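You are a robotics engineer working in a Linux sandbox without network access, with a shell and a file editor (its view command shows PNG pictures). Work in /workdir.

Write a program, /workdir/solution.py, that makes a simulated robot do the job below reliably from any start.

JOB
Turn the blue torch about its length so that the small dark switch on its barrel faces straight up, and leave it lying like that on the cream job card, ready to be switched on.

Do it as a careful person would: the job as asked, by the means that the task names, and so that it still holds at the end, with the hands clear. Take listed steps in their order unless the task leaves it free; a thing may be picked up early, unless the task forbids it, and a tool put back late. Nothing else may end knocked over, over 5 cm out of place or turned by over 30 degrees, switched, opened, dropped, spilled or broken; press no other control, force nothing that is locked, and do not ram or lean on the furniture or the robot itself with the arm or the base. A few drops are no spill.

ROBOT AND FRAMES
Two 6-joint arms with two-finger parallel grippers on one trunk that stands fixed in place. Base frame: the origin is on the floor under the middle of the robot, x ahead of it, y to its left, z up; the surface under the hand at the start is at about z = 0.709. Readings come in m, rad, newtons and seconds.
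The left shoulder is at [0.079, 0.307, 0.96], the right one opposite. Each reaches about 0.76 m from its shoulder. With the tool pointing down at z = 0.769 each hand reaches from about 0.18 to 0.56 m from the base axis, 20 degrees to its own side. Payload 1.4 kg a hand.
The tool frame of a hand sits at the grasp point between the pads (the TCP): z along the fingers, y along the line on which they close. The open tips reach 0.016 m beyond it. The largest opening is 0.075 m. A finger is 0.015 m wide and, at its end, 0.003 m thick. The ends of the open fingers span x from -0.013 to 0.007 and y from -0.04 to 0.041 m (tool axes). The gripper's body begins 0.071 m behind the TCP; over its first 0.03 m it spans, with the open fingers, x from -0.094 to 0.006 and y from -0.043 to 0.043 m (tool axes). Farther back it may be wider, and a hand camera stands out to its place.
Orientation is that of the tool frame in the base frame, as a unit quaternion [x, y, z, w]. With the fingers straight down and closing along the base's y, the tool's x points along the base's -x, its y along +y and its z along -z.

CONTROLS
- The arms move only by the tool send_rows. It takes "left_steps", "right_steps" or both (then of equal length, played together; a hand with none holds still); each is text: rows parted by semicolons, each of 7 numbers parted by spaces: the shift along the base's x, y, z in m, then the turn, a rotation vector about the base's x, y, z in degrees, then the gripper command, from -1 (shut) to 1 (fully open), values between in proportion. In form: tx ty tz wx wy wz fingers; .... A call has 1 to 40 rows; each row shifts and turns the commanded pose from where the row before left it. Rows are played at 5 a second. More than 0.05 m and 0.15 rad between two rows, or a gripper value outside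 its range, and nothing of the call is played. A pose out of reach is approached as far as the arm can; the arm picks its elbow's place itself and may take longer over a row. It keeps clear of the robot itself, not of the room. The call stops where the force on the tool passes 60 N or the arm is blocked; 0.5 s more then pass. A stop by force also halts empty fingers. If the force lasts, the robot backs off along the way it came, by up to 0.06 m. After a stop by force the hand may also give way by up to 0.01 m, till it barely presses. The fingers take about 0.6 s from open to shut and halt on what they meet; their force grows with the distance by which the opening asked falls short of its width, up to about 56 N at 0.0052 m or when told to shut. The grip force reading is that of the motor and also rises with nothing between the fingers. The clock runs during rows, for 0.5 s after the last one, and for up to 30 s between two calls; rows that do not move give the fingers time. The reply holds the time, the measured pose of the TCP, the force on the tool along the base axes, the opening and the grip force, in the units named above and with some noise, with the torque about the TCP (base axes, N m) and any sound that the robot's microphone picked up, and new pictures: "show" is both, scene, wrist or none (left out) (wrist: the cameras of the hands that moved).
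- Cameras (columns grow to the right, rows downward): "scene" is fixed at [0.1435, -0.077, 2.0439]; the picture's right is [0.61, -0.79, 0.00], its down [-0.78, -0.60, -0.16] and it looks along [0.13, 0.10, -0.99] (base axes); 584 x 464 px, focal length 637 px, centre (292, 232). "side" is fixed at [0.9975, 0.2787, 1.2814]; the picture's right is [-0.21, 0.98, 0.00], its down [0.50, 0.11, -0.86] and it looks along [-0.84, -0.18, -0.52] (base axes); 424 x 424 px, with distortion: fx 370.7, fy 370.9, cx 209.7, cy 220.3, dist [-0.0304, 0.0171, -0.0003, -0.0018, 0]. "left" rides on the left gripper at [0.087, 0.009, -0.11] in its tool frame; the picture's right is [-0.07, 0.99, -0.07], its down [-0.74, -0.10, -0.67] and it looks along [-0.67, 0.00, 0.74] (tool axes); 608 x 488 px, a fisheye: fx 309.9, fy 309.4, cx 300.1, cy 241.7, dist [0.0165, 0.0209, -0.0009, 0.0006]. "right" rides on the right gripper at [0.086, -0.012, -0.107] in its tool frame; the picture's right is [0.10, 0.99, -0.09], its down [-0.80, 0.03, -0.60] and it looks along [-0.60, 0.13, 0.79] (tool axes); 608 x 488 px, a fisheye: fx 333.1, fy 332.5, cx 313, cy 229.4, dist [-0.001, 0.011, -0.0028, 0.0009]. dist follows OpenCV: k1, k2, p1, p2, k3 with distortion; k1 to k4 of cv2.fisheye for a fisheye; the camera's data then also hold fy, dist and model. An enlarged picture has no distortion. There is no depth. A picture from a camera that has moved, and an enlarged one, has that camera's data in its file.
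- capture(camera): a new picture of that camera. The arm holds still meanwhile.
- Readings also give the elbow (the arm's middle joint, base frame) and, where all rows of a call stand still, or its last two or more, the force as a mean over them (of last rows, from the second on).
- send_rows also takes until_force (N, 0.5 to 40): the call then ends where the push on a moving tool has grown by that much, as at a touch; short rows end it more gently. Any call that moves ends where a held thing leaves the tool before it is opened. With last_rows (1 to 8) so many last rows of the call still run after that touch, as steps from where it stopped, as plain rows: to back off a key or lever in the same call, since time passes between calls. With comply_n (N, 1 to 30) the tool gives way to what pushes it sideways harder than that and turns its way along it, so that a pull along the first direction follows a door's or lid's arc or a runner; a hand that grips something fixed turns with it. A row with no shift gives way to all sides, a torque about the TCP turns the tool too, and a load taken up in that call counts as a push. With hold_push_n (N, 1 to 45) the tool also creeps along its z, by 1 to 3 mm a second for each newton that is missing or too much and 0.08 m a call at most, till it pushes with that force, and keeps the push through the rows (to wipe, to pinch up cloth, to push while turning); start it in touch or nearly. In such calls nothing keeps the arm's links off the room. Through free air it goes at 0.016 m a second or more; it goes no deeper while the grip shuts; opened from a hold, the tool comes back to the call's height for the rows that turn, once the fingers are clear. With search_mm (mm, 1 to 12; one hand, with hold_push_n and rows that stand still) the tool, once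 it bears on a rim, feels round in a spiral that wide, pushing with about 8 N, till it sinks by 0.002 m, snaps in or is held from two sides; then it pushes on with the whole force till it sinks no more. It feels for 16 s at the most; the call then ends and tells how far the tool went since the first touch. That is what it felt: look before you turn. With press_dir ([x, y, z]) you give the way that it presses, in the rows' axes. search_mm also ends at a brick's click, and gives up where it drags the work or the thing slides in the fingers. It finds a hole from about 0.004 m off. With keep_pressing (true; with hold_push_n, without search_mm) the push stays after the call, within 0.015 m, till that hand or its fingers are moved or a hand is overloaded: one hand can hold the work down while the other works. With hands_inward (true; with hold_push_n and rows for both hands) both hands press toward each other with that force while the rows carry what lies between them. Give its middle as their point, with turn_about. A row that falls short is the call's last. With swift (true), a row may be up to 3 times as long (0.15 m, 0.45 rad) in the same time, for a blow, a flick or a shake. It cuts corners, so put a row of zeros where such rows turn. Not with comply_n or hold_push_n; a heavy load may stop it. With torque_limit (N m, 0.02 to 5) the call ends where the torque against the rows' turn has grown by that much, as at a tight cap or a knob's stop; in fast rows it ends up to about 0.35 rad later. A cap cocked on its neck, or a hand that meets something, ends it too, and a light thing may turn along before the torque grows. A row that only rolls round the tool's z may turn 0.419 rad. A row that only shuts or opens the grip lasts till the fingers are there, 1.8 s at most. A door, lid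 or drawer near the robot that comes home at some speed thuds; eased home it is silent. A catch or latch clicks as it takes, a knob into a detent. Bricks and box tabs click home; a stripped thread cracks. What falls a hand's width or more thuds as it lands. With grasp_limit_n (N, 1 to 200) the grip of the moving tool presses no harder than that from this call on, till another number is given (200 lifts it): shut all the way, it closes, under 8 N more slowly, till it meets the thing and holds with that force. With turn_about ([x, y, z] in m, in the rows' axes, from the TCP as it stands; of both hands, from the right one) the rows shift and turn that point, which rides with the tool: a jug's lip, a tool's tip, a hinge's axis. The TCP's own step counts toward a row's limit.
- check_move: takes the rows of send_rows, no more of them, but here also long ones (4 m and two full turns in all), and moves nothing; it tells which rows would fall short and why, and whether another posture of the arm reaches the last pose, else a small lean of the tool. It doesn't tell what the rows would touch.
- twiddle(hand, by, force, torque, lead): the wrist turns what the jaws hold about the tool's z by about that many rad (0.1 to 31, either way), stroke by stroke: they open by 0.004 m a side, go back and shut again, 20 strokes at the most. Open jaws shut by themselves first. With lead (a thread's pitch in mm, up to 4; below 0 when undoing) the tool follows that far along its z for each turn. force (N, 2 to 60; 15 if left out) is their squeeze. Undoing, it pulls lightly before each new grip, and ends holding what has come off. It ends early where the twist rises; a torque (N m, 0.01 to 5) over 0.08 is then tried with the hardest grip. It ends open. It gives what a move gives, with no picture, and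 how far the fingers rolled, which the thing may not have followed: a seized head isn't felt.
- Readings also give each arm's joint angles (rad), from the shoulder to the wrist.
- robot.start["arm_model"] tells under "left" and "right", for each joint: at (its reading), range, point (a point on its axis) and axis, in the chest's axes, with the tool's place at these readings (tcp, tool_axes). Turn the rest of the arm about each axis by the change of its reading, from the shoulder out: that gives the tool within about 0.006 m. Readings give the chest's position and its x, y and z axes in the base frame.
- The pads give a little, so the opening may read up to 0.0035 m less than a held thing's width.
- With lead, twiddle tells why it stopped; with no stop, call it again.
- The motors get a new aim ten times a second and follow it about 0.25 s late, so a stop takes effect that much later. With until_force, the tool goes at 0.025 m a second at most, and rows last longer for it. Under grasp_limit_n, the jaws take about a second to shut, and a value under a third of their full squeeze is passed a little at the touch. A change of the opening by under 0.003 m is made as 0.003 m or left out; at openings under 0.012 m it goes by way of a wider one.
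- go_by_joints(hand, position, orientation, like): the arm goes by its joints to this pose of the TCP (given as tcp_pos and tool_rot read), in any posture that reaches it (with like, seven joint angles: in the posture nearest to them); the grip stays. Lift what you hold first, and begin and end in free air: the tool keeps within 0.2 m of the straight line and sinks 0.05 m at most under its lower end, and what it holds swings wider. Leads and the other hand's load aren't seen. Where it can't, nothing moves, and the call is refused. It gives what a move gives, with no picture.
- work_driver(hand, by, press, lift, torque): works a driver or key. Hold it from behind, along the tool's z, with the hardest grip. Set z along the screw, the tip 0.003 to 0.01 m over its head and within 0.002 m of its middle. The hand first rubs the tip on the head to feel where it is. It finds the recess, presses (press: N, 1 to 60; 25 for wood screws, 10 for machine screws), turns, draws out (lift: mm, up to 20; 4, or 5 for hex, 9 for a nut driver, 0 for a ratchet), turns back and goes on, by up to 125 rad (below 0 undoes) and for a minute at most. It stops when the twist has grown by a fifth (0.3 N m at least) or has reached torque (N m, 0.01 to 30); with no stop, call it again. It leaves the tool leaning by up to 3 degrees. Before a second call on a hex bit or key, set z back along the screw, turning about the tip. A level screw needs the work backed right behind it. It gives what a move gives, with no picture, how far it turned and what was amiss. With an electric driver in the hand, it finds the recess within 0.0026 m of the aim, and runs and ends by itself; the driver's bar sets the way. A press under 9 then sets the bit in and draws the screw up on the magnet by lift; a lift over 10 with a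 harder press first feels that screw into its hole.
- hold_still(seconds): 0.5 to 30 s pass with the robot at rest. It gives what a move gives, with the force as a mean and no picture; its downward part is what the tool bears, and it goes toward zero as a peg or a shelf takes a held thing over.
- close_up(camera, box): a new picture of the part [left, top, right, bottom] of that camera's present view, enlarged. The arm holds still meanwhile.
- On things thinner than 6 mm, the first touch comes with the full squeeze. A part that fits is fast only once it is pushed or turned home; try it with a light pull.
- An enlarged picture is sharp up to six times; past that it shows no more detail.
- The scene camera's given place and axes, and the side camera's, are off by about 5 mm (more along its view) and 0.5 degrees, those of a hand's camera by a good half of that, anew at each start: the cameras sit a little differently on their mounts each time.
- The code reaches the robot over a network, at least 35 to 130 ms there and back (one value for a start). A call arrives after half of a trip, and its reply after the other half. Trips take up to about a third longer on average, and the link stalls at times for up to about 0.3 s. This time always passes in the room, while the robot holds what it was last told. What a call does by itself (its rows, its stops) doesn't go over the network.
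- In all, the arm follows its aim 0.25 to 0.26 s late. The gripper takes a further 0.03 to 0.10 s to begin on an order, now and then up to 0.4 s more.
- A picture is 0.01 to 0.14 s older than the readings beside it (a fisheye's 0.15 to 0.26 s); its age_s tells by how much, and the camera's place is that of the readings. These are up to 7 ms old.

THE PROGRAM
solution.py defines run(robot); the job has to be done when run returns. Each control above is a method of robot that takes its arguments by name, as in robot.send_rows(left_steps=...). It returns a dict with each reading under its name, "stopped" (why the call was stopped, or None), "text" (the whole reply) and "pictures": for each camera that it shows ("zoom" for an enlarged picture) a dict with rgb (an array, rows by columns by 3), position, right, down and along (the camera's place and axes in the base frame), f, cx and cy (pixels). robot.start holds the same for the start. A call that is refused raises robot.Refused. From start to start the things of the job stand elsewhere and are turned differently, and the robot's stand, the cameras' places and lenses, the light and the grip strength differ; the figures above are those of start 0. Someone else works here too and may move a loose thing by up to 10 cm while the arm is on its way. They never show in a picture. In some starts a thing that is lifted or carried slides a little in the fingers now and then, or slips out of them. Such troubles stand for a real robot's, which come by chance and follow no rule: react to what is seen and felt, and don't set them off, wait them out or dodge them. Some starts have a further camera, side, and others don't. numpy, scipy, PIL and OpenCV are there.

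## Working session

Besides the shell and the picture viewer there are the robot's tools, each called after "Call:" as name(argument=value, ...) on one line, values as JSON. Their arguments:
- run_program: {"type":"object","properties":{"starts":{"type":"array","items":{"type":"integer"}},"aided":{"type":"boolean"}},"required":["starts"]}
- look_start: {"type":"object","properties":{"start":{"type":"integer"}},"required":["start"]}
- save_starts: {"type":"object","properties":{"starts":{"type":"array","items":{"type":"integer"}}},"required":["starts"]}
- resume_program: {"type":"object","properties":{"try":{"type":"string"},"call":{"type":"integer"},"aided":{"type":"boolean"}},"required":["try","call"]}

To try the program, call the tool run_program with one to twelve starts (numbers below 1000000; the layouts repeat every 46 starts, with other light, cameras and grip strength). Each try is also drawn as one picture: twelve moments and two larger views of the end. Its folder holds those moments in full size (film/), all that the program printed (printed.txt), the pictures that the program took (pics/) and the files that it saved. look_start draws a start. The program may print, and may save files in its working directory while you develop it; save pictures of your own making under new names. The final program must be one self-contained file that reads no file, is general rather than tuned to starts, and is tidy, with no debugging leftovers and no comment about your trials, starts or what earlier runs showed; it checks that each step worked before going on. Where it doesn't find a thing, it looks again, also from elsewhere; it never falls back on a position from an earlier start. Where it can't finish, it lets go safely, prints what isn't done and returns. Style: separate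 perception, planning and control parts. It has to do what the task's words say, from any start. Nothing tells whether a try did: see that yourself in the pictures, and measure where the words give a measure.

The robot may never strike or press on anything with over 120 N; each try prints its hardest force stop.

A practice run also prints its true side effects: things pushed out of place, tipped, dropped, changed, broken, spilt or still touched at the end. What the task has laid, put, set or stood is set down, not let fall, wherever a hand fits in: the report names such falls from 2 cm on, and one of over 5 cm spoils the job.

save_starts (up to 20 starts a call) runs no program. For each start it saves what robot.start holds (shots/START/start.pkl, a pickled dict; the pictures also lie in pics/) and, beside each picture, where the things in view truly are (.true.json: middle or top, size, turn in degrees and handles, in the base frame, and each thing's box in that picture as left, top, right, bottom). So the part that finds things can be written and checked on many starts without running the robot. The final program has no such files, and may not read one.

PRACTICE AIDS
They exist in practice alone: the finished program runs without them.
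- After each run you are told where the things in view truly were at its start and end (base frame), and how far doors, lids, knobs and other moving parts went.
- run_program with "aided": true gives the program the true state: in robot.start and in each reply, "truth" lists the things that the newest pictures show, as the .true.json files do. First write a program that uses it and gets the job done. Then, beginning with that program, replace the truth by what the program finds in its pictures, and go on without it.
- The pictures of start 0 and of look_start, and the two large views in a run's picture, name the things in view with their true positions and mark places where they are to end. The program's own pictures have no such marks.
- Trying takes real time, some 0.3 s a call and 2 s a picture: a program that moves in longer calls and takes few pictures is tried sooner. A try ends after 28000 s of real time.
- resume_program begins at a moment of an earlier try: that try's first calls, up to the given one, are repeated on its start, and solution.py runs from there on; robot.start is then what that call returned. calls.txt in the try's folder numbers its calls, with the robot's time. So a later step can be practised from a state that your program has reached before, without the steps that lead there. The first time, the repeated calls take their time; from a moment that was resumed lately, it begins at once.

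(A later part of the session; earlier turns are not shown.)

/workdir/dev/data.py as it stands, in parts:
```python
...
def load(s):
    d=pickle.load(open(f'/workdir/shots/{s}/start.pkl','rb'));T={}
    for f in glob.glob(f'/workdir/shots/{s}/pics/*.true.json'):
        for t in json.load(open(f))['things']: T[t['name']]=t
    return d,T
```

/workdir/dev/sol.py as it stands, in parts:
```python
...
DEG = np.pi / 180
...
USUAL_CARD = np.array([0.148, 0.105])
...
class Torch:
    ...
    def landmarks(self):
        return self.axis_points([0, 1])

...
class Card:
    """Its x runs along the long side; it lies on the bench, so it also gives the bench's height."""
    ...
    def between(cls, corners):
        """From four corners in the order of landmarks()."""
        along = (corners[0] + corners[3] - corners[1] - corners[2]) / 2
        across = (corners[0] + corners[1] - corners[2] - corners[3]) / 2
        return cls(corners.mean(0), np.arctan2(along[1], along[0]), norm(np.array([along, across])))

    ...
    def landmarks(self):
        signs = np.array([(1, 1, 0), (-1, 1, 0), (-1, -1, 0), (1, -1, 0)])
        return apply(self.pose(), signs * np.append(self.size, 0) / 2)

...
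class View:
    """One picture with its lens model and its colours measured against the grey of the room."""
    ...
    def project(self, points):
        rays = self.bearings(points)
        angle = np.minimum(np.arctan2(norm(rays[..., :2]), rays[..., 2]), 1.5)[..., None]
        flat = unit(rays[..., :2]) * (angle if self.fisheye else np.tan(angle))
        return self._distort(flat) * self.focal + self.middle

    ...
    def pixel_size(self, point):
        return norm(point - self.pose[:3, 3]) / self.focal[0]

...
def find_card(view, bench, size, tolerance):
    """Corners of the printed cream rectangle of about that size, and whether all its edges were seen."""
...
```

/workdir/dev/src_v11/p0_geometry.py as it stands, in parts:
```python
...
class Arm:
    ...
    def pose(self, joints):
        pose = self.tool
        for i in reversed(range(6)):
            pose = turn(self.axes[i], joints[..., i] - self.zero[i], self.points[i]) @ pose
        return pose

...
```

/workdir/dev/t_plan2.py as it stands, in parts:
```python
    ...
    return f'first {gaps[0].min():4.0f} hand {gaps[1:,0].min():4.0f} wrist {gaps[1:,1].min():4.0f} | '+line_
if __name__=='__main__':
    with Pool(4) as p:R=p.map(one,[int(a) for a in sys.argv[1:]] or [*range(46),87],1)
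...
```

Call:
run_program(starts=[168054,352338,791140,741566,884929,64300,423605,671951,617121,170156,796743,500836])

```text
start 168054: the program ran to its end; ended at 330 s after 194 calls; force stops 0; side effects: none; picture: runs/045_start168054/film.png
truly, at the start (base frame, m): torch middle [0.367, 0.035, 0.769], turned -178.0 degrees; job card middle [0.249, -0.136, 0.718], turned 28.0 degrees; shaft blank middle [0.364, 0.084, 0.726], turned -88.0 degrees; dark green tray middle [0.381, 0.136, 0.732], turned -178.0 degrees; shaft blank middle [0.541, -0.266, 0.884], turned 178.0 degrees; shaft blank middle [0.553, -0.252, 0.891], turned 176.0 degrees; shaft blank middle [0.557, -0.287, 0.884], turned -11.0 degrees; shaft blank middle [0.565, -0.295, 0.891], turned -8.0 degrees; shaft blank middle [0.56, -0.318, 0.884], turned -11.0 degrees; shaft blank middle [0.569, -0.292, 0.898], turned -3.0 degrees; shaft blank middle [0.576, -0.282, 0.895], turned -1.0 degrees; shaft blank middle [0.574, -0.321, 0.891], turned -9.0 degrees; driving dog middle [0.432, -0.362, 0.724], turned 151.0 degrees; shaft blank middle [0.587, -0.293, 0.891], turned -5.0 degrees; shaft blank middle [0.595, -0.25, 0.897], turned -179.0 degrees; shaft blank middle [0.588, -0.308, 0.884], turned -15.0 degrees
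truly, at the end (base frame, m): torch middle [0.268, -0.147, 0.741], turned -111.0 degrees; job card middle [0.247, -0.129, 0.718], turned 26.0 degrees; shaft blank middle [0.541, -0.266, 0.884], turned 178.0 degrees; shaft blank middle [0.56, -0.318, 0.884], turned -11.0 degrees; driving dog middle [0.432, -0.362, 0.724], turned 151.0 degrees; shaft blank middle [0.557, -0.287, 0.884], turned -11.0 degrees; shaft blank middle [0.565, -0.295, 0.891], turned -8.0 degrees; shaft blank middle [0.569, -0.292, 0.898], turned -3.0 degrees; shaft blank middle [0.553, -0.252, 0.891], turned 176.0 degrees; shaft blank middle [0.574, -0.321, 0.891], turned -9.0 degrees; dog thumb screw middle [0.464, -0.38, 0.724], turned to 0.0 degrees (shut 0.0, open 810.0); shaft blank middle [0.585, -0.352, 0.884], turned -18.0 degrees; shaft blank middle [0.576, -0.282, 0.895], turned -1.0 degrees; shaft blank middle [0.427, -0.52, 0.722], turned -177.0 degrees; shaft blank middle [0.588, -0.308, 0.884], turned -15.0 degrees; shaft blank middle [0.587, -0.293, 0.891], turned -5.0 degrees
truly, parts that move: dog thumb screw turns from 0 (shut) to 810 (open) degrees: 0 at the start, 0 to 0 on the way, 0 at the end; yellow gauge case lid turns from 0 (shut) to 110 (open) degrees: -0 at the start, -0 to -0 on the way, -0 at the end; dog screw stem slides from 0 (shut) to 3 (open) mm: -0 at the start, -0 to -0 on the way, -0 at the end
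The torch lies on the card with its switch straight up.

start 352338: the program ran to its end; ended at 230 s after 148 calls; force stops 0; side effects: none; picture: runs/045_start352338/film.png
truly, at the start (base frame, m): torch middle [0.362, 0.071, 0.748], turned 176.0 degrees; job card middle [0.425, -0.036, 0.724], turned -20.0 degrees; dark green tray middle [0.377, 0.154, 0.739], turned 176.0 degrees; shaft blank middle [0.355, 0.104, 0.732], turned -94.0 degrees; red parts bin middle [0.483, 0.364, 0.749], turned -159.0 degrees; driving dog middle [0.423, -0.369, 0.729], turned 146.0 degrees; dog thumb screw middle [0.454, -0.389, 0.729], turned to 0.0 degrees (shut 0.0, open 810.0); shaft blank middle [0.665, -0.255, 0.896], turned -17.0 degrees; steel shaft stand middle [0.419, 0.479, 0.741], turned -159.0 degrees; yellow gauge case lid middle [0.68, -0.023, 0.75], turned to -0.0 degrees (shut 0.0, open 110.0); yellow gauge case middle [0.68, -0.022, 0.735], turned -175.0 degrees; ground shaft middle [0.689, -0.289, 0.851], turned 180.0 degrees; ground shaft middle [0.689, -0.312, 0.851], turned 180.0 degrees; yellow hole plate middle [0.717, -0.255, 0.806], turned 180.0 degrees; ground shaft middle [0.713, -0.267, 0.851], turned 180.0 degrees; blue crate middle [0.72, -0.248, 0.83], turned 180.0 degrees
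truly, at the end (base frame, m): torch middle [0.419, -0.053, 0.745], turned -156.0 degrees; job card middle [0.429, -0.03, 0.724], turned -21.0 degrees; driving dog middle [0.423, -0.369, 0.729], turned 146.0 degrees; steel shaft stand middle [0.419, 0.479, 0.741], turned -159.0 degrees; dog thumb screw middle [0.454, -0.389, 0.729], turned to 0.0 degrees (shut 0.0, open 810.0); red parts bin middle [0.483, 0.364, 0.749], turned -159.0 degrees; shaft blank middle [0.465, -0.499, 0.728], turned -173.0 degrees; dark green tray middle [0.377, 0.153, 0.739], turned 176.0 degrees; shaft blank middle [0.627, -0.26, 0.896], turned -13.0 degrees; shaft blank middle [0.355, 0.104, 0.732], turned -94.0 degrees; shaft blank middle [0.612, -0.19, 0.902], turned -178.0 degrees; feed handwheel middle [0.198, -0.744, 0.819], turned to 0.0 degrees (shut -720.0, open 720.0); shaft blank middle [0.655, -0.261, 0.89], turned -14.0 degrees; shaft blank middle [0.66, -0.279, 0.89], turned -12.0 degrees; shaft blank middle [0.665, -0.255, 0.896], turned -17.0 degrees; shaft blank middle [0.655, -0.229, 0.891], turned -11.0 degrees
truly, parts that move: dog thumb screw turns from 0 (shut) to 810 (open) degrees: 0 at the start, 0 to 0 on the way, 0 at the end; yellow gauge case lid turns from 0 (shut) to 110 (open) degrees: -0 at the start, -0 to -0 on the way, -0 at the end; feed handwheel turns from -720 (shut) to 720 (open) degrees: 0 at the start, 0 to 0 on the way, 0 at the end; infeed lever turns from 0 (shut) to 50 (open) degrees: 0 at the start, 0 to 0 on the way, 0 at the end; feed rate knob turns from 0 (shut) to 180 (open) degrees: 0 at the start, 0 to 0 on the way, 0 at the end
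Setback: the right arm stopped: stopped in row 6 (right hand): the held thing left the tool; the commanded pose is now the measured one.
The torch lies on the card with its switch straight up.

start 791140: the program ran to its end; ended at 202 s after 122 calls; force stops 0; side effects: none; picture: runs/045_start791140/film.png
truly, at the start (base frame, m): torch middle [0.323, 0.075, 0.795], turned -179.0 degrees; job card middle [0.281, -0.071, 0.773], turned 20.0 degrees; shaft blank middle [0.35, 0.147, 0.781], turned -89.0 degrees; dark green tray middle [0.37, 0.202, 0.789], turned -179.0 degrees; dog thumb screw middle [0.469, -0.333, 0.779], turned to 0.0 degrees (shut 0.0, open 810.0); driving dog middle [0.448, -0.367, 0.779], turned -122.0 degrees; yellow gauge case lid middle [0.679, -0.049, 0.806], turned to -0.0 degrees (shut 0.0, open 110.0); yellow gauge case middle [0.679, -0.049, 0.787], turned -174.0 degrees; red parts bin middle [0.55, 0.445, 0.802], turned -156.0 degrees; steel shaft stand middle [0.413, 0.537, 0.792], turned 133.0 degrees; ground shaft middle [0.683, -0.348, 0.909], turned -179.0 degrees; yellow hole plate middle [0.712, -0.31, 0.862], turned -179.0 degrees; ground shaft middle [0.709, -0.323, 0.909], turned -179.0 degrees
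truly, at the end (base frame, m): torch middle [0.271, -0.048, 0.796], turned 157.0 degrees; job card middle [0.282, -0.074, 0.773], turned 21.0 degrees; driving dog middle [0.448, -0.367, 0.779], turned -122.0 degrees; dark green tray middle [0.37, 0.202, 0.789], turned -179.0 degrees; steel shaft stand middle [0.413, 0.537, 0.792], turned 133.0 degrees; dog thumb screw middle [0.469, -0.333, 0.779], turned to 0.0 degrees (shut 0.0, open 810.0); shaft blank middle [0.427, -0.537, 0.777], turned -175.0 degrees; shaft blank middle [0.35, 0.147, 0.782], turned -89.0 degrees; red parts bin middle [0.55, 0.445, 0.802], turned -156.0 degrees; shaft blank middle [0.65, -0.216, 0.957], turned 88.0 degrees; feed handwheel middle [0.129, -0.789, 0.875], turned to 0.0 degrees (shut -720.0, open 720.0)
truly, parts that move: dog thumb screw turns from 0 (shut) to 810 (open) degrees: 0 at the start, 0 to 0 on the way, 0 at the end; yellow gauge case lid turns from 0 (shut) to 110 (open) degrees: -0 at the start, -0 to -0 on the way, -0 at the end; dog screw stem slides from -1 (shut) to 3 (open) mm: 0 at the start, 0 to 0 on the way, 0 at the end; feed handwheel turns from -720 (shut) to 720 (open) degrees: 0 at the start, 0 to 0 on the way, 0 at the end
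The torch lies on the card with its switch straight up.

start 741566: the program ran to its end; ended at 296 s after 171 calls; force stops 0; side effects: none; picture: runs/045_start741566/film.png
truly, at the start (base frame, m): torch middle [0.427, -0.002, 0.733], turned 173.0 degrees; job card middle [0.282, -0.188, 0.709], turned -5.0 degrees; shaft blank middle [0.421, 0.031, 0.717], turned -97.0 degrees; dark green tray middle [0.447, 0.079, 0.723], turned 173.0 degrees; driving dog middle [0.388, -0.472, 0.715], turned -170.0 degrees; shaft blank middle [0.59, -0.33, 0.881], turned 171.0 degrees; dog thumb screw middle [0.424, -0.466, 0.715], turned to 0.0 degrees (shut 0.0, open 810.0); shaft blank middle [0.419, -0.6, 0.713], turned -180.0 degrees; shaft blank middle [0.679, -0.401, 0.881], turned -22.0 degrees; red parts bin middle [0.6, 0.267, 0.735], turned 164.0 degrees; ground shaft middle [0.7, -0.437, 0.836], turned 174.0 degrees; ground shaft middle [0.697, -0.46, 0.836], turned 174.0 degrees; ground shaft middle [0.695, -0.483, 0.836], turned 174.0 degrees; yellow hole plate middle [0.73, -0.406, 0.792], turned 174.0 degrees; ground shaft middle [0.726, -0.417, 0.836], turned 174.0 degrees; ground shaft middle [0.693, -0.506, 0.836], turned 174.0 degrees
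truly, at the end (base frame, m): torch middle [0.288, -0.213, 0.731], turned -142.0 degrees; job card middle [0.282, -0.186, 0.709], turned -6.0 degrees; driving dog middle [0.388, -0.472, 0.715], turned -170.0 degrees; shaft blank middle [0.59, -0.33, 0.881], turned 171.0 degrees; steel shaft stand middle [0.513, 0.395, 0.728], turned 152.0 degrees; shaft blank middle [0.419, -0.6, 0.713], turned -180.0 degrees
truly, parts that move: dog thumb screw turns from 0 (shut) to 810 (open) degrees: 0 at the start, 0 to 0 on the way, 0 at the end; yellow gauge case lid turns from 0 (shut) to 110 (open) degrees: -0 at the start, -0 to -0 on the way, -0 at the end; dog screw stem slides from 0 (shut) to 3 (open) mm: -0 at the start, -0 to -0 on the way, -0 at the end
Setback: the right arm stopped: stopped in row 5 (right hand): the held thing left the tool; the commanded pose is now the measured one.
The torch lies on the card with its switch straight up.

start 884929: the program ran to its end; ended at 271 s after 171 calls; force stops 0; side effects: none; picture: runs/045_start884929/film.png
truly, at the start (base frame, m): torch middle [0.369, 0.051, 0.728], turned 178.0 degrees; job card middle [0.403, -0.079, 0.703], turned -95.0 degrees; shaft blank middle [0.569, -0.269, 0.872], turned 168.0 degrees; shaft blank middle [0.61, -0.273, 0.878], turned 173.0 degrees; shaft blank middle [0.615, -0.344, 0.872], turned -22.0 degrees; shaft blank middle [0.646, -0.317, 0.866], turned -20.0 degrees; shaft blank middle [0.641, -0.348, 0.865], turned -23.0 degrees; shaft blank middle [0.652, -0.344, 0.872], turned -25.0 degrees; driving dog middle [0.389, -0.413, 0.709], turned 145.0 degrees; shaft blank middle [0.643, -0.366, 0.865], turned -21.0 degrees; shaft blank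 middle [0.36, 0.082, 0.711], turned -92.0 degrees; dark green tray middle [0.381, 0.132, 0.718], turned 178.0 degrees; dog thumb screw middle [0.418, -0.434, 0.709], turned to 0.0 degrees (shut 0.0, open 810.0); shaft blank middle [0.664, -0.37, 0.865], turned -19.0 degrees; ground shaft middle [0.67, -0.38, 0.827], turned 171.0 degrees; ground shaft middle [0.666, -0.403, 0.827], turned 171.0 degrees
truly, at the end (base frame, m): torch middle [0.38, -0.076, 0.725], turned 129.0 degrees; job card middle [0.405, -0.08, 0.703], turned -95.0 degrees; driving dog middle [0.389, -0.413, 0.709], turned 145.0 degrees; dog thumb screw middle [0.418, -0.434, 0.709], turned to 0.0 degrees (shut 0.0, open 810.0); shaft blank middle [0.569, -0.269, 0.872], turned 168.0 degrees; steel shaft stand middle [0.467, 0.487, 0.723], turned 129.0 degrees; shaft blank middle [0.412, -0.56, 0.707], turned -178.0 degrees; red parts bin middle [0.501, 0.305, 0.727], turned 178.0 degrees; shaft blank middle [0.61, -0.273, 0.878], turned 173.0 degrees; dark green tray middle [0.379, 0.121, 0.718], turned 178.0 degrees; shaft blank middle [0.643, -0.366, 0.865], turned -21.0 degrees; shaft blank middle [0.646, -0.317, 0.866], turned -20.0 degrees; shaft blank middle [0.652, -0.344, 0.872], turned -25.0 degrees; shaft blank middle [0.358, 0.072, 0.711], turned -92.0 degrees; shaft blank middle [0.633, -0.235, 0.865], turned 77.0 degrees; shaft blank middle [0.661, -0.257, 0.871], turned 78.0 degrees
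truly, parts that move: dog thumb screw turns from 0 (shut) to 810 (open) degrees: 0 at the start, 0 to 0 on the way, 0 at the end; yellow gauge case lid turns from 0 (shut) to 110 (open) degrees: -0 at the start, -0 to -0 on the way, -0 at the end
Setback: the right arm stopped: stopped in row 5 (right hand): the held thing left the tool; the commanded pose is now the measured one.
Setback: the right arm stopped: stopped in row 6 (right hand): the held thing left the tool; the commanded pose is now the measured one.
The torch lies on the card with its switch straight up.

start 64300: the program ran to its end; ended at 1547 s after 1251 calls; force stops 0; side effects: job card was pushed out of place; picture: runs/045_start64300/film.png
truly, at the start (base frame, m): torch middle [0.34, 0.151, 0.702], turned -173.0 degrees; job card middle [0.435, 0.024, 0.683], turned -116.0 degrees; shaft blank middle [0.539, -0.178, 0.841], turned -174.0 degrees; shaft blank middle [0.549, -0.164, 0.847], turned -176.0 degrees; dark green tray middle [0.349, 0.218, 0.697], turned -173.0 degrees; shaft blank middle [0.574, -0.188, 0.852], turned 7.0 degrees; shaft blank middle [0.569, -0.2, 0.855], turned 5.0 degrees; shaft blank middle [0.589, -0.156, 0.854], turned -171.0 degrees; shaft blank middle [0.337, 0.171, 0.69], turned -82.0 degrees; shaft blank middle [0.587, -0.197, 0.847], turned 3.0 degrees; shaft blank middle [0.598, -0.187, 0.845], turned -3.0 degrees; shaft blank middle [0.605, -0.206, 0.847], turned 2.0 degrees; shaft blank middle [0.612, -0.221, 0.848], turned -6.0 degrees; dog thumb screw middle [0.448, -0.304, 0.688], turned to 0.0 degrees (shut 0.0, open 810.0); driving dog middle [0.418, -0.321, 0.688], turned -151.0 degrees; shaft blank middle [0.635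, -0.188, 0.842], turned -4.0 degrees
truly, at the end (base frame, m): torch middle [0.464, 0.002, 0.703], turned 82.0 degrees; job card middle [0.495, -0.018, 0.683], turned -120.0 degrees; steel shaft stand middle [0.358, 0.51, 0.701], turned -162.0 degrees; driving dog middle [0.418, -0.321, 0.688], turned -151.0 degrees; dark green tray middle [0.349, 0.218, 0.697], turned -173.0 degrees; red parts bin middle [0.461, 0.428, 0.707], turned -152.0 degrees; dog thumb screw middle [0.448, -0.304, 0.688], turned to 0.0 degrees (shut 0.0, open 810.0); shaft blank middle [0.465, -0.434, 0.686], turned -169.0 degrees; shaft blank middle [0.337, 0.171, 0.69], turned -82.0 degrees; shaft blank middle [0.539, -0.178, 0.841], turned -174.0 degrees; feed handwheel middle [0.225, -0.686, 0.773], turned to 0.0 degrees (shut -720.0, open 720.0); infeed lever middle [0.362, -0.725, 0.873], turned to 0.0 degrees (shut 0.0, open 50.0); feed rate knob middle [0.292, -0.747, 0.87], turned to 0.0 degrees (shut 0.0, open 180.0); shaft blank middle [0.549, -0.164, 0.847], turned -176.0 degrees; second dwell knob middle [0.42, -0.728, 0.87], turned to 0.0 degrees (shut 0.0, open 180.0); spark-out knob middle [0.144, -0.77, 0.874], turned to 0.0 degrees (shut 0.0, open 180.0)
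truly, parts that move: dog thumb screw turns from 0 (shut) to 810 (open) degrees: 0 at the start, 0 to 0 on the way, 0 at the end; yellow gauge case lid turns from 0 (shut) to 110 (open) degrees: -0 at the start, -0 to -0 on the way, -0 at the end; feed handwheel turns from -720 (shut) to 720 (open) degrees: 0 at the start, 0 to 0 on the way, 0 at the end; infeed lever turns from 0 (shut) to 50 (open) degrees: 0 at the start, 0 to 0 on the way, 0 at the end; second dwell knob turns from 0 (shut) to 180 (open) degrees: 0 at the start, 0 to 0 on the way, 0 at the end; dog screw stem slides from 0 (shut) to 3 (open) mm: -0 at the start, -0 to -0 on the way, -0 at the end; feed rate knob turns from 0 (shut) to 180 (open) degrees: 0 at the start, 0 to 0 on the way, 0 at the end; spark-out knob turns from 0 (shut) to 180 (open) degrees: 0 at the start, 0 to 0 on the way, 0 at the end
Setback: the torch was not seen lying on the card.
The torch lies on the card with its switch straight up.

start 423605: the program ran to its end; ended at 219 s after 131 calls; force stops 0; side effects: none; picture: runs/045_start423605/film.png
truly, at the start (base frame, m): torch middle [0.424, 0.144, 0.785], turned 172.0 degrees; job card middle [0.399, -0.147, 0.759], turned -29.0 degrees; shaft blank middle [0.607, -0.192, 0.937], turned 177.0 degrees; shaft blank middle [0.62, -0.177, 0.944], turned 175.0 degrees; driving dog middle [0.5, -0.3, 0.765], turned -158.0 degrees; dog thumb screw middle [0.536, -0.285, 0.765], turned to 0.0 degrees (shut 0.0, open 810.0); steel shaft stand middle [0.523, 0.617, 0.779], turned 135.0 degrees; dark green tray middle [0.447, 0.231, 0.774], turned 172.0 degrees; red parts bin middle [0.573, 0.465, 0.785], turned -163.0 degrees; shaft blank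 middle [0.419, 0.18, 0.767], turned -98.0 degrees; shaft blank middle [0.482, -0.463, 0.763], turned -177.0 degrees
truly, at the end (base frame, m): torch middle [0.424, -0.129, 0.782], turned 109.0 degrees; job card middle [0.402, -0.151, 0.759], turned -30.0 degrees; shaft blank middle [0.482, -0.463, 0.763], turned -177.0 degrees; dark green tray middle [0.446, 0.227, 0.774], turned 173.0 degrees; shaft blank middle [0.419, 0.177, 0.768], turned -97.0 degrees; driving dog middle [0.5, -0.3, 0.765], turned -158.0 degrees; feed handwheel middle [0.176, -0.703, 0.861], turned to 0.0 degrees (shut -720.0, open 720.0); dog thumb screw middle [0.536, -0.285, 0.765], turned to 0.0 degrees (shut 0.0, open 810.0); infeed lever middle [0.321, -0.769, 0.973], turned to 0.0 degrees (shut 0.0, open 50.0); red parts bin middle [0.573, 0.465, 0.785], turned -163.0 degrees; feed rate knob middle [0.24, -0.782, 0.969], turned to 0.0 degrees (shut 0.0, open 180.0); shaft blank middle [0.607, -0.192, 0.937], turned 177.0 degrees; shaft blank middle [0.62, -0.177, 0.944], turned 175.0 degrees; steel shaft stand middle [0.523, 0.617, 0.779], turned 135.0 degrees; second dwell knob middle [0.385, -0.782, 0.969], turned to 0.0 degrees (shut 0.0, open 180.0); table speed knob middle [0.445, -0.784, 0.969], turned to 0.0 degrees (shut 0.0, open 180.0)
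truly, parts that move: dog thumb screw turns from 0 (shut) to 810 (open) degrees: 0 at the start, 0 to 0 on the way, 0 at the end; feed handwheel turns from -720 (shut) to 720 (open) degrees: 0 at the start, 0 to 0 on the way, 0 at the end; dog screw stem slides from -1 (shut) to 3 (open) mm: -0 at the start, -0 to -0 on the way, -0 at the end; yellow gauge case lid turns from 0 (shut) to 110 (open) degrees: -0 at the start, -0 to -0 on the way, -0 at the end; infeed lever turns from 0 (shut) to 50 (open) degrees: 0 at the start, 0 to 0 on the way, 0 at the end; feed rate knob turns from 0 (shut) to 180 (open) degrees: 0 at the start, 0 to 0 on the way, 0 at the end; second dwell knob turns from 0 (shut) to 180 (open) degrees: 0 at the start, 0 to 0 on the way, 0 at the end; spark-out knob turns from 0 (shut) to 180 (open) degrees: 0 at the start, 0 to 0 on the way, 0 at the end
The torch lies on the card with its switch straight up.

start 671951: the program ran to its end; ended at 172 s after 115 calls; force stops 0; side effects: none; picture: runs/045_start671951/film.png
truly, at the start (base frame, m): torch middle [0.331, 0.044, 0.787], turned 179.0 degrees; job card middle [0.427, -0.059, 0.764], turned 124.0 degrees; shaft blank middle [0.37, 0.117, 0.773], turned -92.0 degrees; dark green tray middle [0.393, 0.171, 0.78], turned 178.0 degrees; shaft blank middle [0.561, -0.284, 0.944], turned 176.0 degrees; shaft blank middle [0.574, -0.27, 0.951], turned 174.0 degrees; shaft blank middle [0.577, -0.307, 0.944], turned -13.0 degrees; shaft blank middle [0.585, -0.317, 0.951], turned -10.0 degrees; shaft blank middle [0.59, -0.314, 0.959], turned -5.0 degrees; shaft blank middle [0.598, -0.302, 0.955], turned -3.0 degrees; shaft blank middle [0.62, -0.269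, 0.957], turned 180.0 degrees; shaft blank middle [0.641, -0.224, 0.944], turned 84.0 degrees; driving dog middle [0.423, -0.392, 0.77], turned 125.0 degrees; shaft blank middle [0.61, -0.315, 0.95], turned -7.0 degrees; shaft blank middle [0.625, -0.305, 0.948], turned -13.0 degrees; red parts bin middle [0.476, 0.377, 0.794], turned 178.0 degrees
truly, at the end (base frame, m): torch middle [0.404, -0.072, 0.788], turned 168.0 degrees; job card middle [0.429, -0.058, 0.764], turned 124.0 degrees; driving dog middle [0.423, -0.392, 0.77], turned 125.0 degrees; dog thumb screw middle [0.445, -0.424, 0.77], turned to 0.0 degrees (shut 0.0, open 810.0); red parts bin middle [0.476, 0.377, 0.794], turned 178.0 degrees; shaft blank middle [0.561, -0.284, 0.944], turned 176.0 degrees; shaft blank middle [0.4, -0.576, 0.769], turned -177.0 degrees; shaft blank middle [0.577, -0.307, 0.944], turned -13.0 degrees; dark green tray middle [0.393, 0.172, 0.78], turned 178.0 degrees; shaft blank middle [0.585, -0.317, 0.951], turned -10.0 degrees; shaft blank middle [0.574, -0.27, 0.951], turned 174.0 degrees; shaft blank middle [0.59, -0.314, 0.959], turned -5.0 degrees; steel shaft stand middle [0.487, 0.53, 0.787], turned -139.0 degrees; shaft blank middle [0.598, -0.302, 0.955], turned -3.0 degrees; shaft blank middle [0.37, 0.117, 0.773], turned -92.0 degrees; shaft blank middle [0.61, -0.315, 0.95], turned -7.0 degrees
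truly, parts that move: dog thumb screw turns from 0 (shut) to 810 (open) degrees: 0 at the start, 0 to 0 on the way, 0 at the end; yellow gauge case lid turns from 0 (shut) to 110 (open) degrees: -0 at the start, -0 to -0 on the way, -0 at the end
The torch lies on the card with its switch straight up.

start 617121: the program ran to its end; ended at 335 s after 249 calls; force stops 0; side effects: none; picture: runs/045_start617121/film.png
truly, at the start (base frame, m): torch middle [0.518, 0.111, 0.835], turned -178.0 degrees; job card middle [0.406, -0.112, 0.781], turned 91.0 degrees; shaft blank middle [0.516, 0.165, 0.789], turned -88.0 degrees; dark green tray middle [0.536, 0.221, 0.796], turned -178.0 degrees; driving dog middle [0.519, -0.353, 0.787], turned -175.0 degrees; dog thumb screw middle [0.559, -0.349, 0.787], turned to 0.0 degrees (shut 0.0, open 810.0); shaft blank middle [0.661, -0.234, 0.962], turned 178.0 degrees; shaft blank middle [0.674, -0.22, 0.969], turned 175.0 degrees; shaft blank middle [0.679, -0.257, 0.962], turned -11.0 degrees; shaft blank middle [0.687, -0.266, 0.97], turned -8.0 degrees; shaft blank middle [0.681, -0.291, 0.962], turned -12.0 degrees; shaft blank middle [0.691, -0.263, 0.978], turned -4.0 degrees; shaft blank middle [0.699, -0.252, 0.974], turned -2.0 degrees; shaft blank middle [0.69, -0.311, 0.962], turned -13.0 degrees; shaft blank middle [0.696, -0.295, 0.97], turned -10.0 degrees; shaft blank middle [0.711, -0.264, 0.969], turned -5.0 degrees
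truly, at the end (base frame, m): torch middle [0.38, -0.111, 0.806], turned -131.0 degrees; job card middle [0.408, -0.112, 0.781], turned 91.0 degrees; driving dog middle [0.519, -0.353, 0.787], turned -175.0 degrees; dog thumb screw middle [0.559, -0.349, 0.787], turned to 0.0 degrees (shut 0.0, open 810.0); shaft blank middle [0.535, -0.512, 0.785], turned -177.0 degrees; dark green tray middle [0.536, 0.221, 0.796], turned -178.0 degrees; shaft blank middle [0.516, 0.165, 0.789], turned -88.0 degrees; feed handwheel middle [0.223, -0.757, 0.885], turned to 0.0 degrees (shut -720.0, open 720.0); shaft blank middle [0.661, -0.234, 0.962], turned 178.0 degrees; shaft blank middle [0.681, -0.291, 0.962], turned -12.0 degrees; shaft blank middle [0.679, -0.257, 0.962], turned -11.0 degrees; shaft blank middle [0.69, -0.311, 0.962], turned -13.0 degrees; shaft blank middle [0.687, -0.266, 0.97], turned -8.0 degrees; shaft blank middle [0.674, -0.22, 0.969], turned 175.0 degrees; steel shaft stand middle [0.601, 0.576, 0.801], turned 142.0 degrees; shaft blank middle [0.696, -0.295, 0.97], turned -10.0 degrees
truly, parts that move: dog thumb screw turns from 0 (shut) to 810 (open) degrees: 0 at the start, 0 to 0 on the way, 0 at the end; yellow gauge case lid turns from 0 (shut) to 110 (open) degrees: -0 at the start, -0 to -0 on the way, -0 at the end; dog screw stem slides from -1 (shut) to 3 (open) mm: 0 at the start, 0 to 0 on the way, 0 at the end; feed handwheel turns from -720 (shut) to 720 (open) degrees: 0 at the start, 0 to 0 on the way, 0 at the end
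The torch lies on the card with its switch straight up.

start 170156: the program ran to its end; ended at 349 s after 233 calls; force stops 0; side effects: none; picture: runs/045_start170156/film.png
truly, at the start (base frame, m): torch middle [0.334, 0.064, 0.797], turned -177.0 degrees; job card middle [0.336, -0.182, 0.769], turned -6.0 degrees; steel shaft stand middle [0.445, 0.524, 0.791], turned -146.0 degrees; red parts bin middle [0.499, 0.373, 0.797], turned -171.0 degrees; shaft blank middle [0.329, 0.04, 0.777], turned -84.0 degrees; shaft blank middle [0.626, -0.232, 0.961], turned -174.0 degrees; dark green tray middle [0.366, 0.146, 0.784], turned -175.0 degrees; shaft blank middle [0.642, -0.185, 0.948], turned 90.0 degrees; driving dog middle [0.445, -0.401, 0.775], turned -154.0 degrees; dog thumb screw middle [0.48, -0.383, 0.775], turned to 0.0 degrees (shut 0.0, open 810.0); master shaft middle [0.402, 0.099, 0.777], turned 65.0 degrees; comparator plunger middle [0.611, 0.631, 0.847], slid to -0.0 (shut 0.0, open 0.013); comparator lever middle [0.675, 0.583, 0.888], turned to -0.0 degrees (shut 0.0, open 50.0); felt wiping pad middle [0.422, 0.793, 0.78]; green comparator button middle [0.664, 0.651, 0.908], slid to -0.0 (shut 0.0, open 0.003)
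truly, at the end (base frame, m): torch middle [0.336, -0.154, 0.794], turned 131.0 degrees; job card middle [0.336, -0.18, 0.769], turned -6.0 degrees; driving dog middle [0.445, -0.401, 0.775], turned -154.0 degrees; steel shaft stand middle [0.445, 0.524, 0.791], turned -146.0 degrees; dog thumb screw middle [0.48, -0.383, 0.775], turned to 0.0 degrees (shut 0.0, open 810.0); red parts bin middle [0.499, 0.373, 0.797], turned -171.0 degrees; dark green tray middle [0.366, 0.146, 0.784], turned -175.0 degrees; shaft blank middle [0.581, -0.238, 0.955], turned -180.0 degrees; shaft blank middle [0.483, -0.557, 0.773], turned -171.0 degrees; master shaft middle [0.402, 0.099, 0.777], turned 65.0 degrees; shaft blank middle [0.626, -0.232, 0.961], turned -174.0 degrees; shaft blank middle [0.329, 0.04, 0.777], turned -84.0 degrees; shaft blank middle [0.689, -0.298, 0.955], turned -13.0 degrees; shaft blank middle [0.642, -0.185, 0.948], turned 90.0 degrees
truly, parts that move: dog thumb screw turns from 0 (shut) to 810 (open) degrees: 0 at the start, 0 to 0 on the way, 0 at the end; comparator plunger slides from 0 (shut) to 13 (open) mm: -0 at the start, -0 to -0 on the way, -0 at the end; comparator lever turns from 0 (shut) to 50 (open) degrees: -0 at the start, -0 to -0 on the way, -0 at the end; green comparator button slides from 0 (shut) to 3 (open) mm: -0 at the start, -0 to -0 on the way, -0 at the end; dog screw stem slides from -1 (shut) to 3 (open) mm: 0 at the start, 0 to 0 on the way, 0 at the end; yellow gauge case lid turns from 0 (shut) to 110 (open) degrees: -0 at the start, -0 to -0 on the way, -0 at the end
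The torch lies on the card with its switch straight up.

start 796743: the program ran to its end; ended at 206 s after 129 calls; force stops 0; side effects: none; picture: runs/045_start796743/film.png
truly, at the start (base frame, m): torch middle [0.606, 0.076, 0.742], turned -135.0 degrees; job card middle [0.624, -0.08, 0.693], turned 139.0 degrees; dark green tray middle [0.55, 0.159, 0.707], turned -135.0 degrees; shaft blank middle [0.572, 0.11, 0.701], turned -45.0 degrees; red parts bin middle [0.508, 0.381, 0.718], turned -140.0 degrees; steel shaft stand middle [0.399, 0.47, 0.712], turned -161.0 degrees
truly, at the end (base frame, m): torch middle [0.61, -0.098, 0.714], turned -178.0 degrees; job card middle [0.626, -0.078, 0.693], turned 139.0 degrees; steel shaft stand middle [0.399, 0.47, 0.712], turned -161.0 degrees; comparator plunger middle [0.422, 0.636, 0.764], slid to -0.0 (shut 0.0, open 0.011); red parts bin middle [0.508, 0.381, 0.718], turned -140.0 degrees; felt wiping pad middle [0.198, 0.638, 0.704]; green comparator button middle [0.447, 0.681, 0.819], slid to -0.0 (shut 0.0, open 0.003); comparator lever middle [0.495, 0.64, 0.801], turned to -0.0 degrees (shut 0.0, open 50.0); rubber stamp middle [0.261, 0.721, 0.73], turned -125.0 degrees
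truly, parts that move: comparator plunger slides from 0 (shut) to 11 (open) mm: -0 at the start, -0 to -0 on the way, -0 at the end; green comparator button slides from 0 (shut) to 3 (open) mm: -0 at the start, -0 to -0 on the way, -0 at the end; comparator lever turns from 0 (shut) to 50 (open) degrees: -0 at the start, -0 to -0 on the way, -0 at the end; dog thumb screw turns from 0 (shut) to 810 (open) degrees: 0 at the start, 0 to 0 on the way, 0 at the end; yellow gauge case lid turns from 0 (shut) to 110 (open) degrees: -0 at the start, -0 to -0 on the way, -0 at the end; dog screw stem slides from 0 (shut) to 3 (open) mm: -0 at the start, -0 to -0 on the way, -0 at the end
The torch lies on the card with its switch straight up.

start 500836: the program ran to its end; ended at 187 s after 125 calls; force stops 0; side effects: none; picture: runs/045_start500836/film.png
truly, at the start (base frame, m): torch middle [0.36, 0.033, 0.761], turned 174.0 degrees; job card middle [0.328, -0.12, 0.711], turned -99.0 degrees; dog thumb screw middle [0.39, -0.363, 0.717], turned to 0.0 degrees (shut 0.0, open 810.0); driving dog middle [0.357, -0.377, 0.717], turned -157.0 degrees; steel shaft stand middle [0.466, 0.409, 0.731], turned -137.0 degrees; shaft blank middle [0.621, -0.341, 0.881], turned -28.0 degrees; shaft blank middle [0.365, 0.081, 0.719], turned -96.0 degrees; ground shaft middle [0.637, -0.378, 0.837], turned 168.0 degrees; ground shaft middle [0.632, -0.401, 0.837], turned 168.0 degrees; red parts bin middle [0.518, 0.295, 0.736], turned 177.0 degrees; yellow hole plate middle [0.671, -0.351, 0.793], turned 168.0 degrees; ground shaft middle [0.665, -0.361, 0.837], turned 168.0 degrees; ground shaft middle [0.628, -0.423, 0.837], turned 168.0 degrees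; ground shaft middle [0.661, -0.383, 0.837], turned 168.0 degrees; blue crate middle [0.675, -0.345, 0.816], turned 168.0 degrees; ground shaft middle [0.623, -0.445, 0.837], turned 168.0 degrees
truly, at the end (base frame, m): torch middle [0.316, -0.097, 0.734], turned -141.0 degrees; job card middle [0.338, -0.116, 0.711], turned -99.0 degrees; driving dog middle [0.357, -0.377, 0.717], turned -157.0 degrees; shaft blank middle [0.538, -0.295, 0.875], turned -22.0 degrees; shaft blank middle [0.544, -0.305, 0.881], turned -19.0 degrees; dog thumb screw middle [0.39, -0.363, 0.717], turned to 0.0 degrees (shut 0.0, open 810.0); shaft blank middle [0.548, -0.303, 0.889], turned -14.0 degrees; shaft blank middle [0.541, -0.261, 0.881], turned 165.0 degrees; shaft blank middle [0.557, -0.294, 0.886], turned -12.0 degrees; shaft blank middle [0.366, -0.528, 0.715], turned 178.0 degrees; shaft blank middle [0.583, -0.338, 0.881], turned -25.0 degrees; steel shaft stand middle [0.466, 0.409, 0.731], turned -137.0 degrees; shaft blank middle [0.582, -0.267, 0.888], turned 170.0 degrees; shaft blank middle [0.61, -0.345, 0.875], turned -26.0 degrees; shaft blank middle [0.611, -0.363, 0.875], turned -24.0 degrees; shaft blank middle [0.621, -0.341, 0.881], turned -28.0 degrees
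truly, parts that move: dog thumb screw turns from 0 (shut) to 810 (open) degrees: 0 at the start, 0 to 0 on the way, 0 at the end; dog screw stem slides from 0 (shut) to 3 (open) mm: 0 at the start, 0 to 0 on the way, 0 at the end; yellow gauge case lid turns from 0 (shut) to 110 (open) degrees: -0 at the start, -0 to -0 on the way, -0 at the end
The torch lies on the card with its switch straight up.
```

```bash
cd /workdir/dev && cat > t_64.py <<'E'
import glob,json
from sol import *
np.set_printoptions(precision=3,suppress=True)
F=sorted(glob.glob('/workdir/runs/045_start64300/pics/*.png'),key=lambda f:int(f.split('/')[-1].split('_')[0]))
def V(f):
    J=json.load(open(f[:-3]+'json'));im=cv2.imread(f);return View(f.split('_')[-1][:-4],dict(J,rgb=im[...,::-1].copy())),im
if __name__=='__main__':
  print(' '.join(f.split('/')[-1][:-4].replace('_left','l').replace('_right','r') for f in F))
  ims=[]
  for f in [f for f in F if 'scene' in f][1:]:
    v,im=V(f);c,w=find_card(v,.683,USUAL_CARD*.93,.15)
    print(f.split('/')[-1],None if c is None else (c.mean(0),Card.between(c).size),w)
    p=v.project(np.array([.45,.01,.683]));k=320/(.4/v.pixel_size(np.array([.45,0,.683])));M=np.array([[k,0,160-k*p[0]],[0,k,160-k*p[1]]])
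    o=cv2.warpAffine(im,M,(320,320));cv2.putText(o,f.split('/')[-1][:-10],(5,20),0,.7,(0,255,255),2)
    cv2.polylines(o,[np.int32(v.project(Card(np.array([.435,.024,.683]),-116*DEG,USUAL_CARD*.93).landmarks())*k+M[:,2])],True,(0,0,255));ims.append(o)
  while len(ims)%5: ims.append(ims[0]*0)
  cv2.imwrite('d.png',np.vstack([np.hstack(ims[i:i+5]) for i in range(0,len(ims),5)]))
E
python t_64.py
```

```text
000_scene 000l 000r 000_side 004_scene 005_side 008l 009_scene 012l 014l 017l 020l 023l 026l 030l 033l 048l 060l 084l 088l 094l 118l 119_scene 120_side 135l 149l 153l 156l 172l 184l 199l 202l 207l 224l 232l 247l 249l 254l 256_scene 259l 262l 280l 287l 301l 303l 305l 307l 309l 311l 313l 315l 317l 323l 327l 330l 344l 365l 382l 384l 386l 388l 390l 392l 394l 396l 398l 400l 405l 409l 412l 448l 454l 468l 470l 472l 477l 481l 484l 513l 519l 534l 536l 542l 544_scene 547l 551l 584l 590l 606l 608l 613l 616l 622l 647l 653l 668l 670l 672l 677l 680l 684l 710l 716l 736l 740l 744l 767l 768_scene 774l 785l 787l 789l 791l 793l 795l 797l 799l 805l 807_scene 810l 813l 840l 848l 861l 863l 865l 870l 873l 877l 900l 906l 916l 918l 920l 922l 924l 926l 931l 934l 937l 961l 967l 981l 983l 988l 992l 995l 1021l 1027l 1041l 1043l 1045l 1047l 1053l 1055_scene 1058l 1063l 1088l 1094l 1105l 1107l 1109l 1111l 1116l 1119l 1122l 1153l 1159l 1176l 1179l 1183l 1216l 1223l 1236l 1238l 1240l 1242l 1244l 1246l 1248l 1250l 1252l 1254l 1256l 1261l 1263_scene 1267l 1270l 1281l 1288l 1302l 1304l 1309l 1313_scene
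004_scene.png (array([0.432, 0.024, 0.683]), array([0.138, 0.098])) True
009_scene.png (array([0.432, 0.024, 0.683]), array([0.138, 0.098])) True
119_scene.png None False
256_scene.png (array([0.438, 0.025, 0.683]), array([0.138, 0.098])) True
544_scene.png (array([0.447, 0.013, 0.683]), array([0.138, 0.098])) True
768_scene.png None False
807_scene.png (array([ 0.462, -0.006,  0.683]), array([0.138, 0.098])) True
1055_scene.png (array([ 0.462, -0.003,  0.683]), array([0.138, 0.098])) True
1263_scene.png (array([ 0.491, -0.019,  0.683]), array([0.137, 0.096])) False
1313_scene.png (array([ 0.51 , -0.031,  0.683]), array([0.138, 0.054])) False
```

View /workdir/dev/d.png

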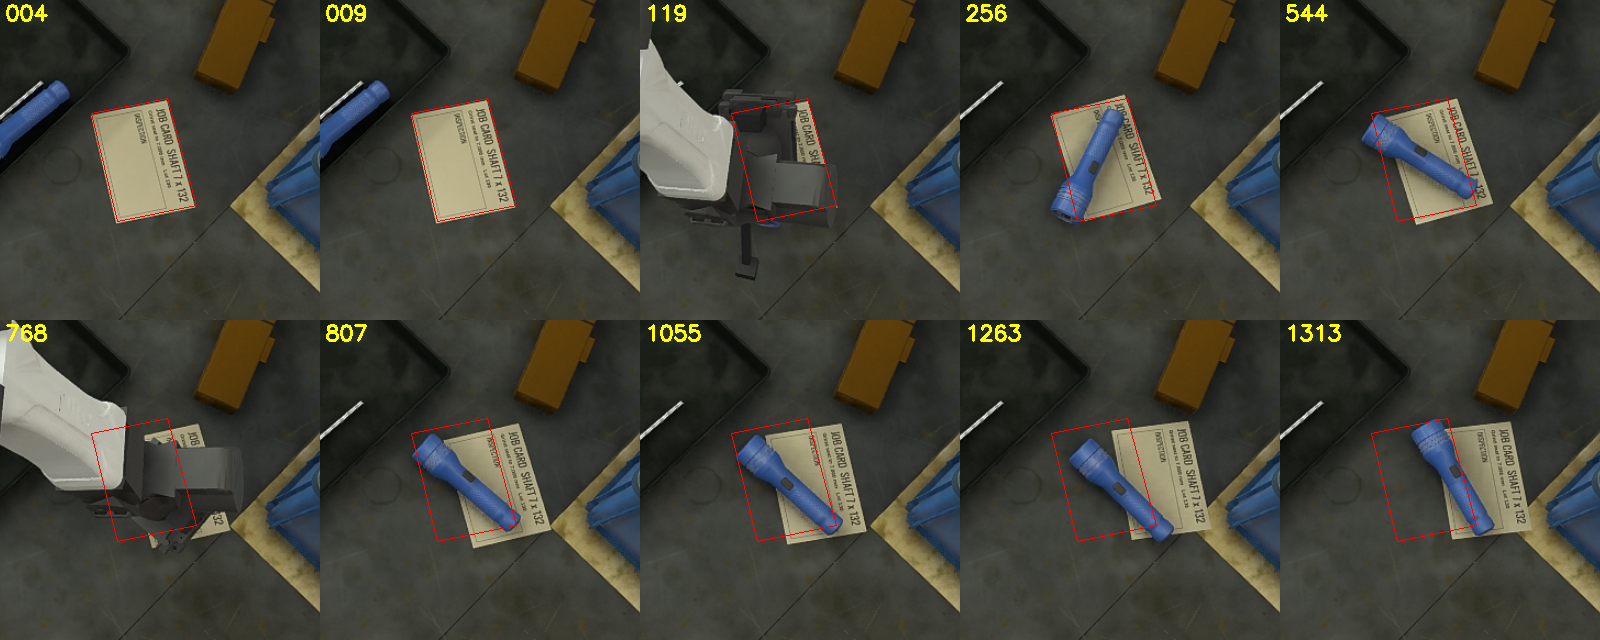

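```bash
cd /workdir/dev && cat > t_64b.py <<'E'
from t_64 import *
ims=[]
for n in (677,710,716,736,740,744,767,774,805,1116,1153,1159,1176,1183,1216,1223,1236,1256,1261,1309):
    f=f'/workdir/runs/045_start64300/pics/{n}_left.png';v,im=V(f)
    o=cv2.resize(im[:400,60:560],(360,288));cv2.putText(o,str(n),(5,20),0,.7,(0,255,255),2);ims.append(o);print(n,v.pose[:3,3],v.pose[:3,2])
cv2.imwrite('d.png',np.vstack([np.hstack(ims[i:i+5]) for i in range(0,len(ims),5)]))
E
python t_64b.py
```

```text
677 [0.339 0.132 0.851] [ 0.273 -0.809 -0.521]
710 [0.391 0.145 0.802] [ 0.08  -0.861 -0.502]
716 [0.376 0.137 0.793] [ 0.257 -0.817 -0.516]
736 [0.361 0.129 0.843] [ 0.28  -0.843 -0.459]
740 [0.364 0.123 0.853] [ 0.256 -0.816 -0.518]
744 [0.375 0.114 0.806] [ 0.254 -0.817 -0.517]
767 [0.386 0.125 0.8  ] [ 0.243 -0.819 -0.519]
774 [0.399 0.133 0.8  ] [ 0.093 -0.86  -0.502]
805 [0.404 0.141 0.856] [ 0.069 -0.866 -0.496]
1116 [0.441 0.146 0.842] [-0.057 -0.921 -0.385]
1153 [0.434 0.137 0.79 ] [-0.014 -0.897 -0.441]
1159 [0.407 0.137 0.787] [ 0.18  -0.871 -0.458]
1176 [0.385 0.139 0.832] [ 0.196 -0.886 -0.421]
1183 [0.398 0.122 0.798] [ 0.219 -0.862 -0.458]
1216 [0.397 0.132 0.794] [ 0.296 -0.844 -0.447]
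1223 [0.432 0.134 0.793] [-0.015 -0.899 -0.438]
1236 [0.432 0.137 0.773] [-0.031 -0.9   -0.435]
1256 [0.442 0.13  0.774] [-0.028 -0.9   -0.436]
1261 [0.438 0.138 0.848] [-0.026 -0.901 -0.433]
1309 [0.491 0.131 0.856] [-0.265 -0.826 -0.497]
```

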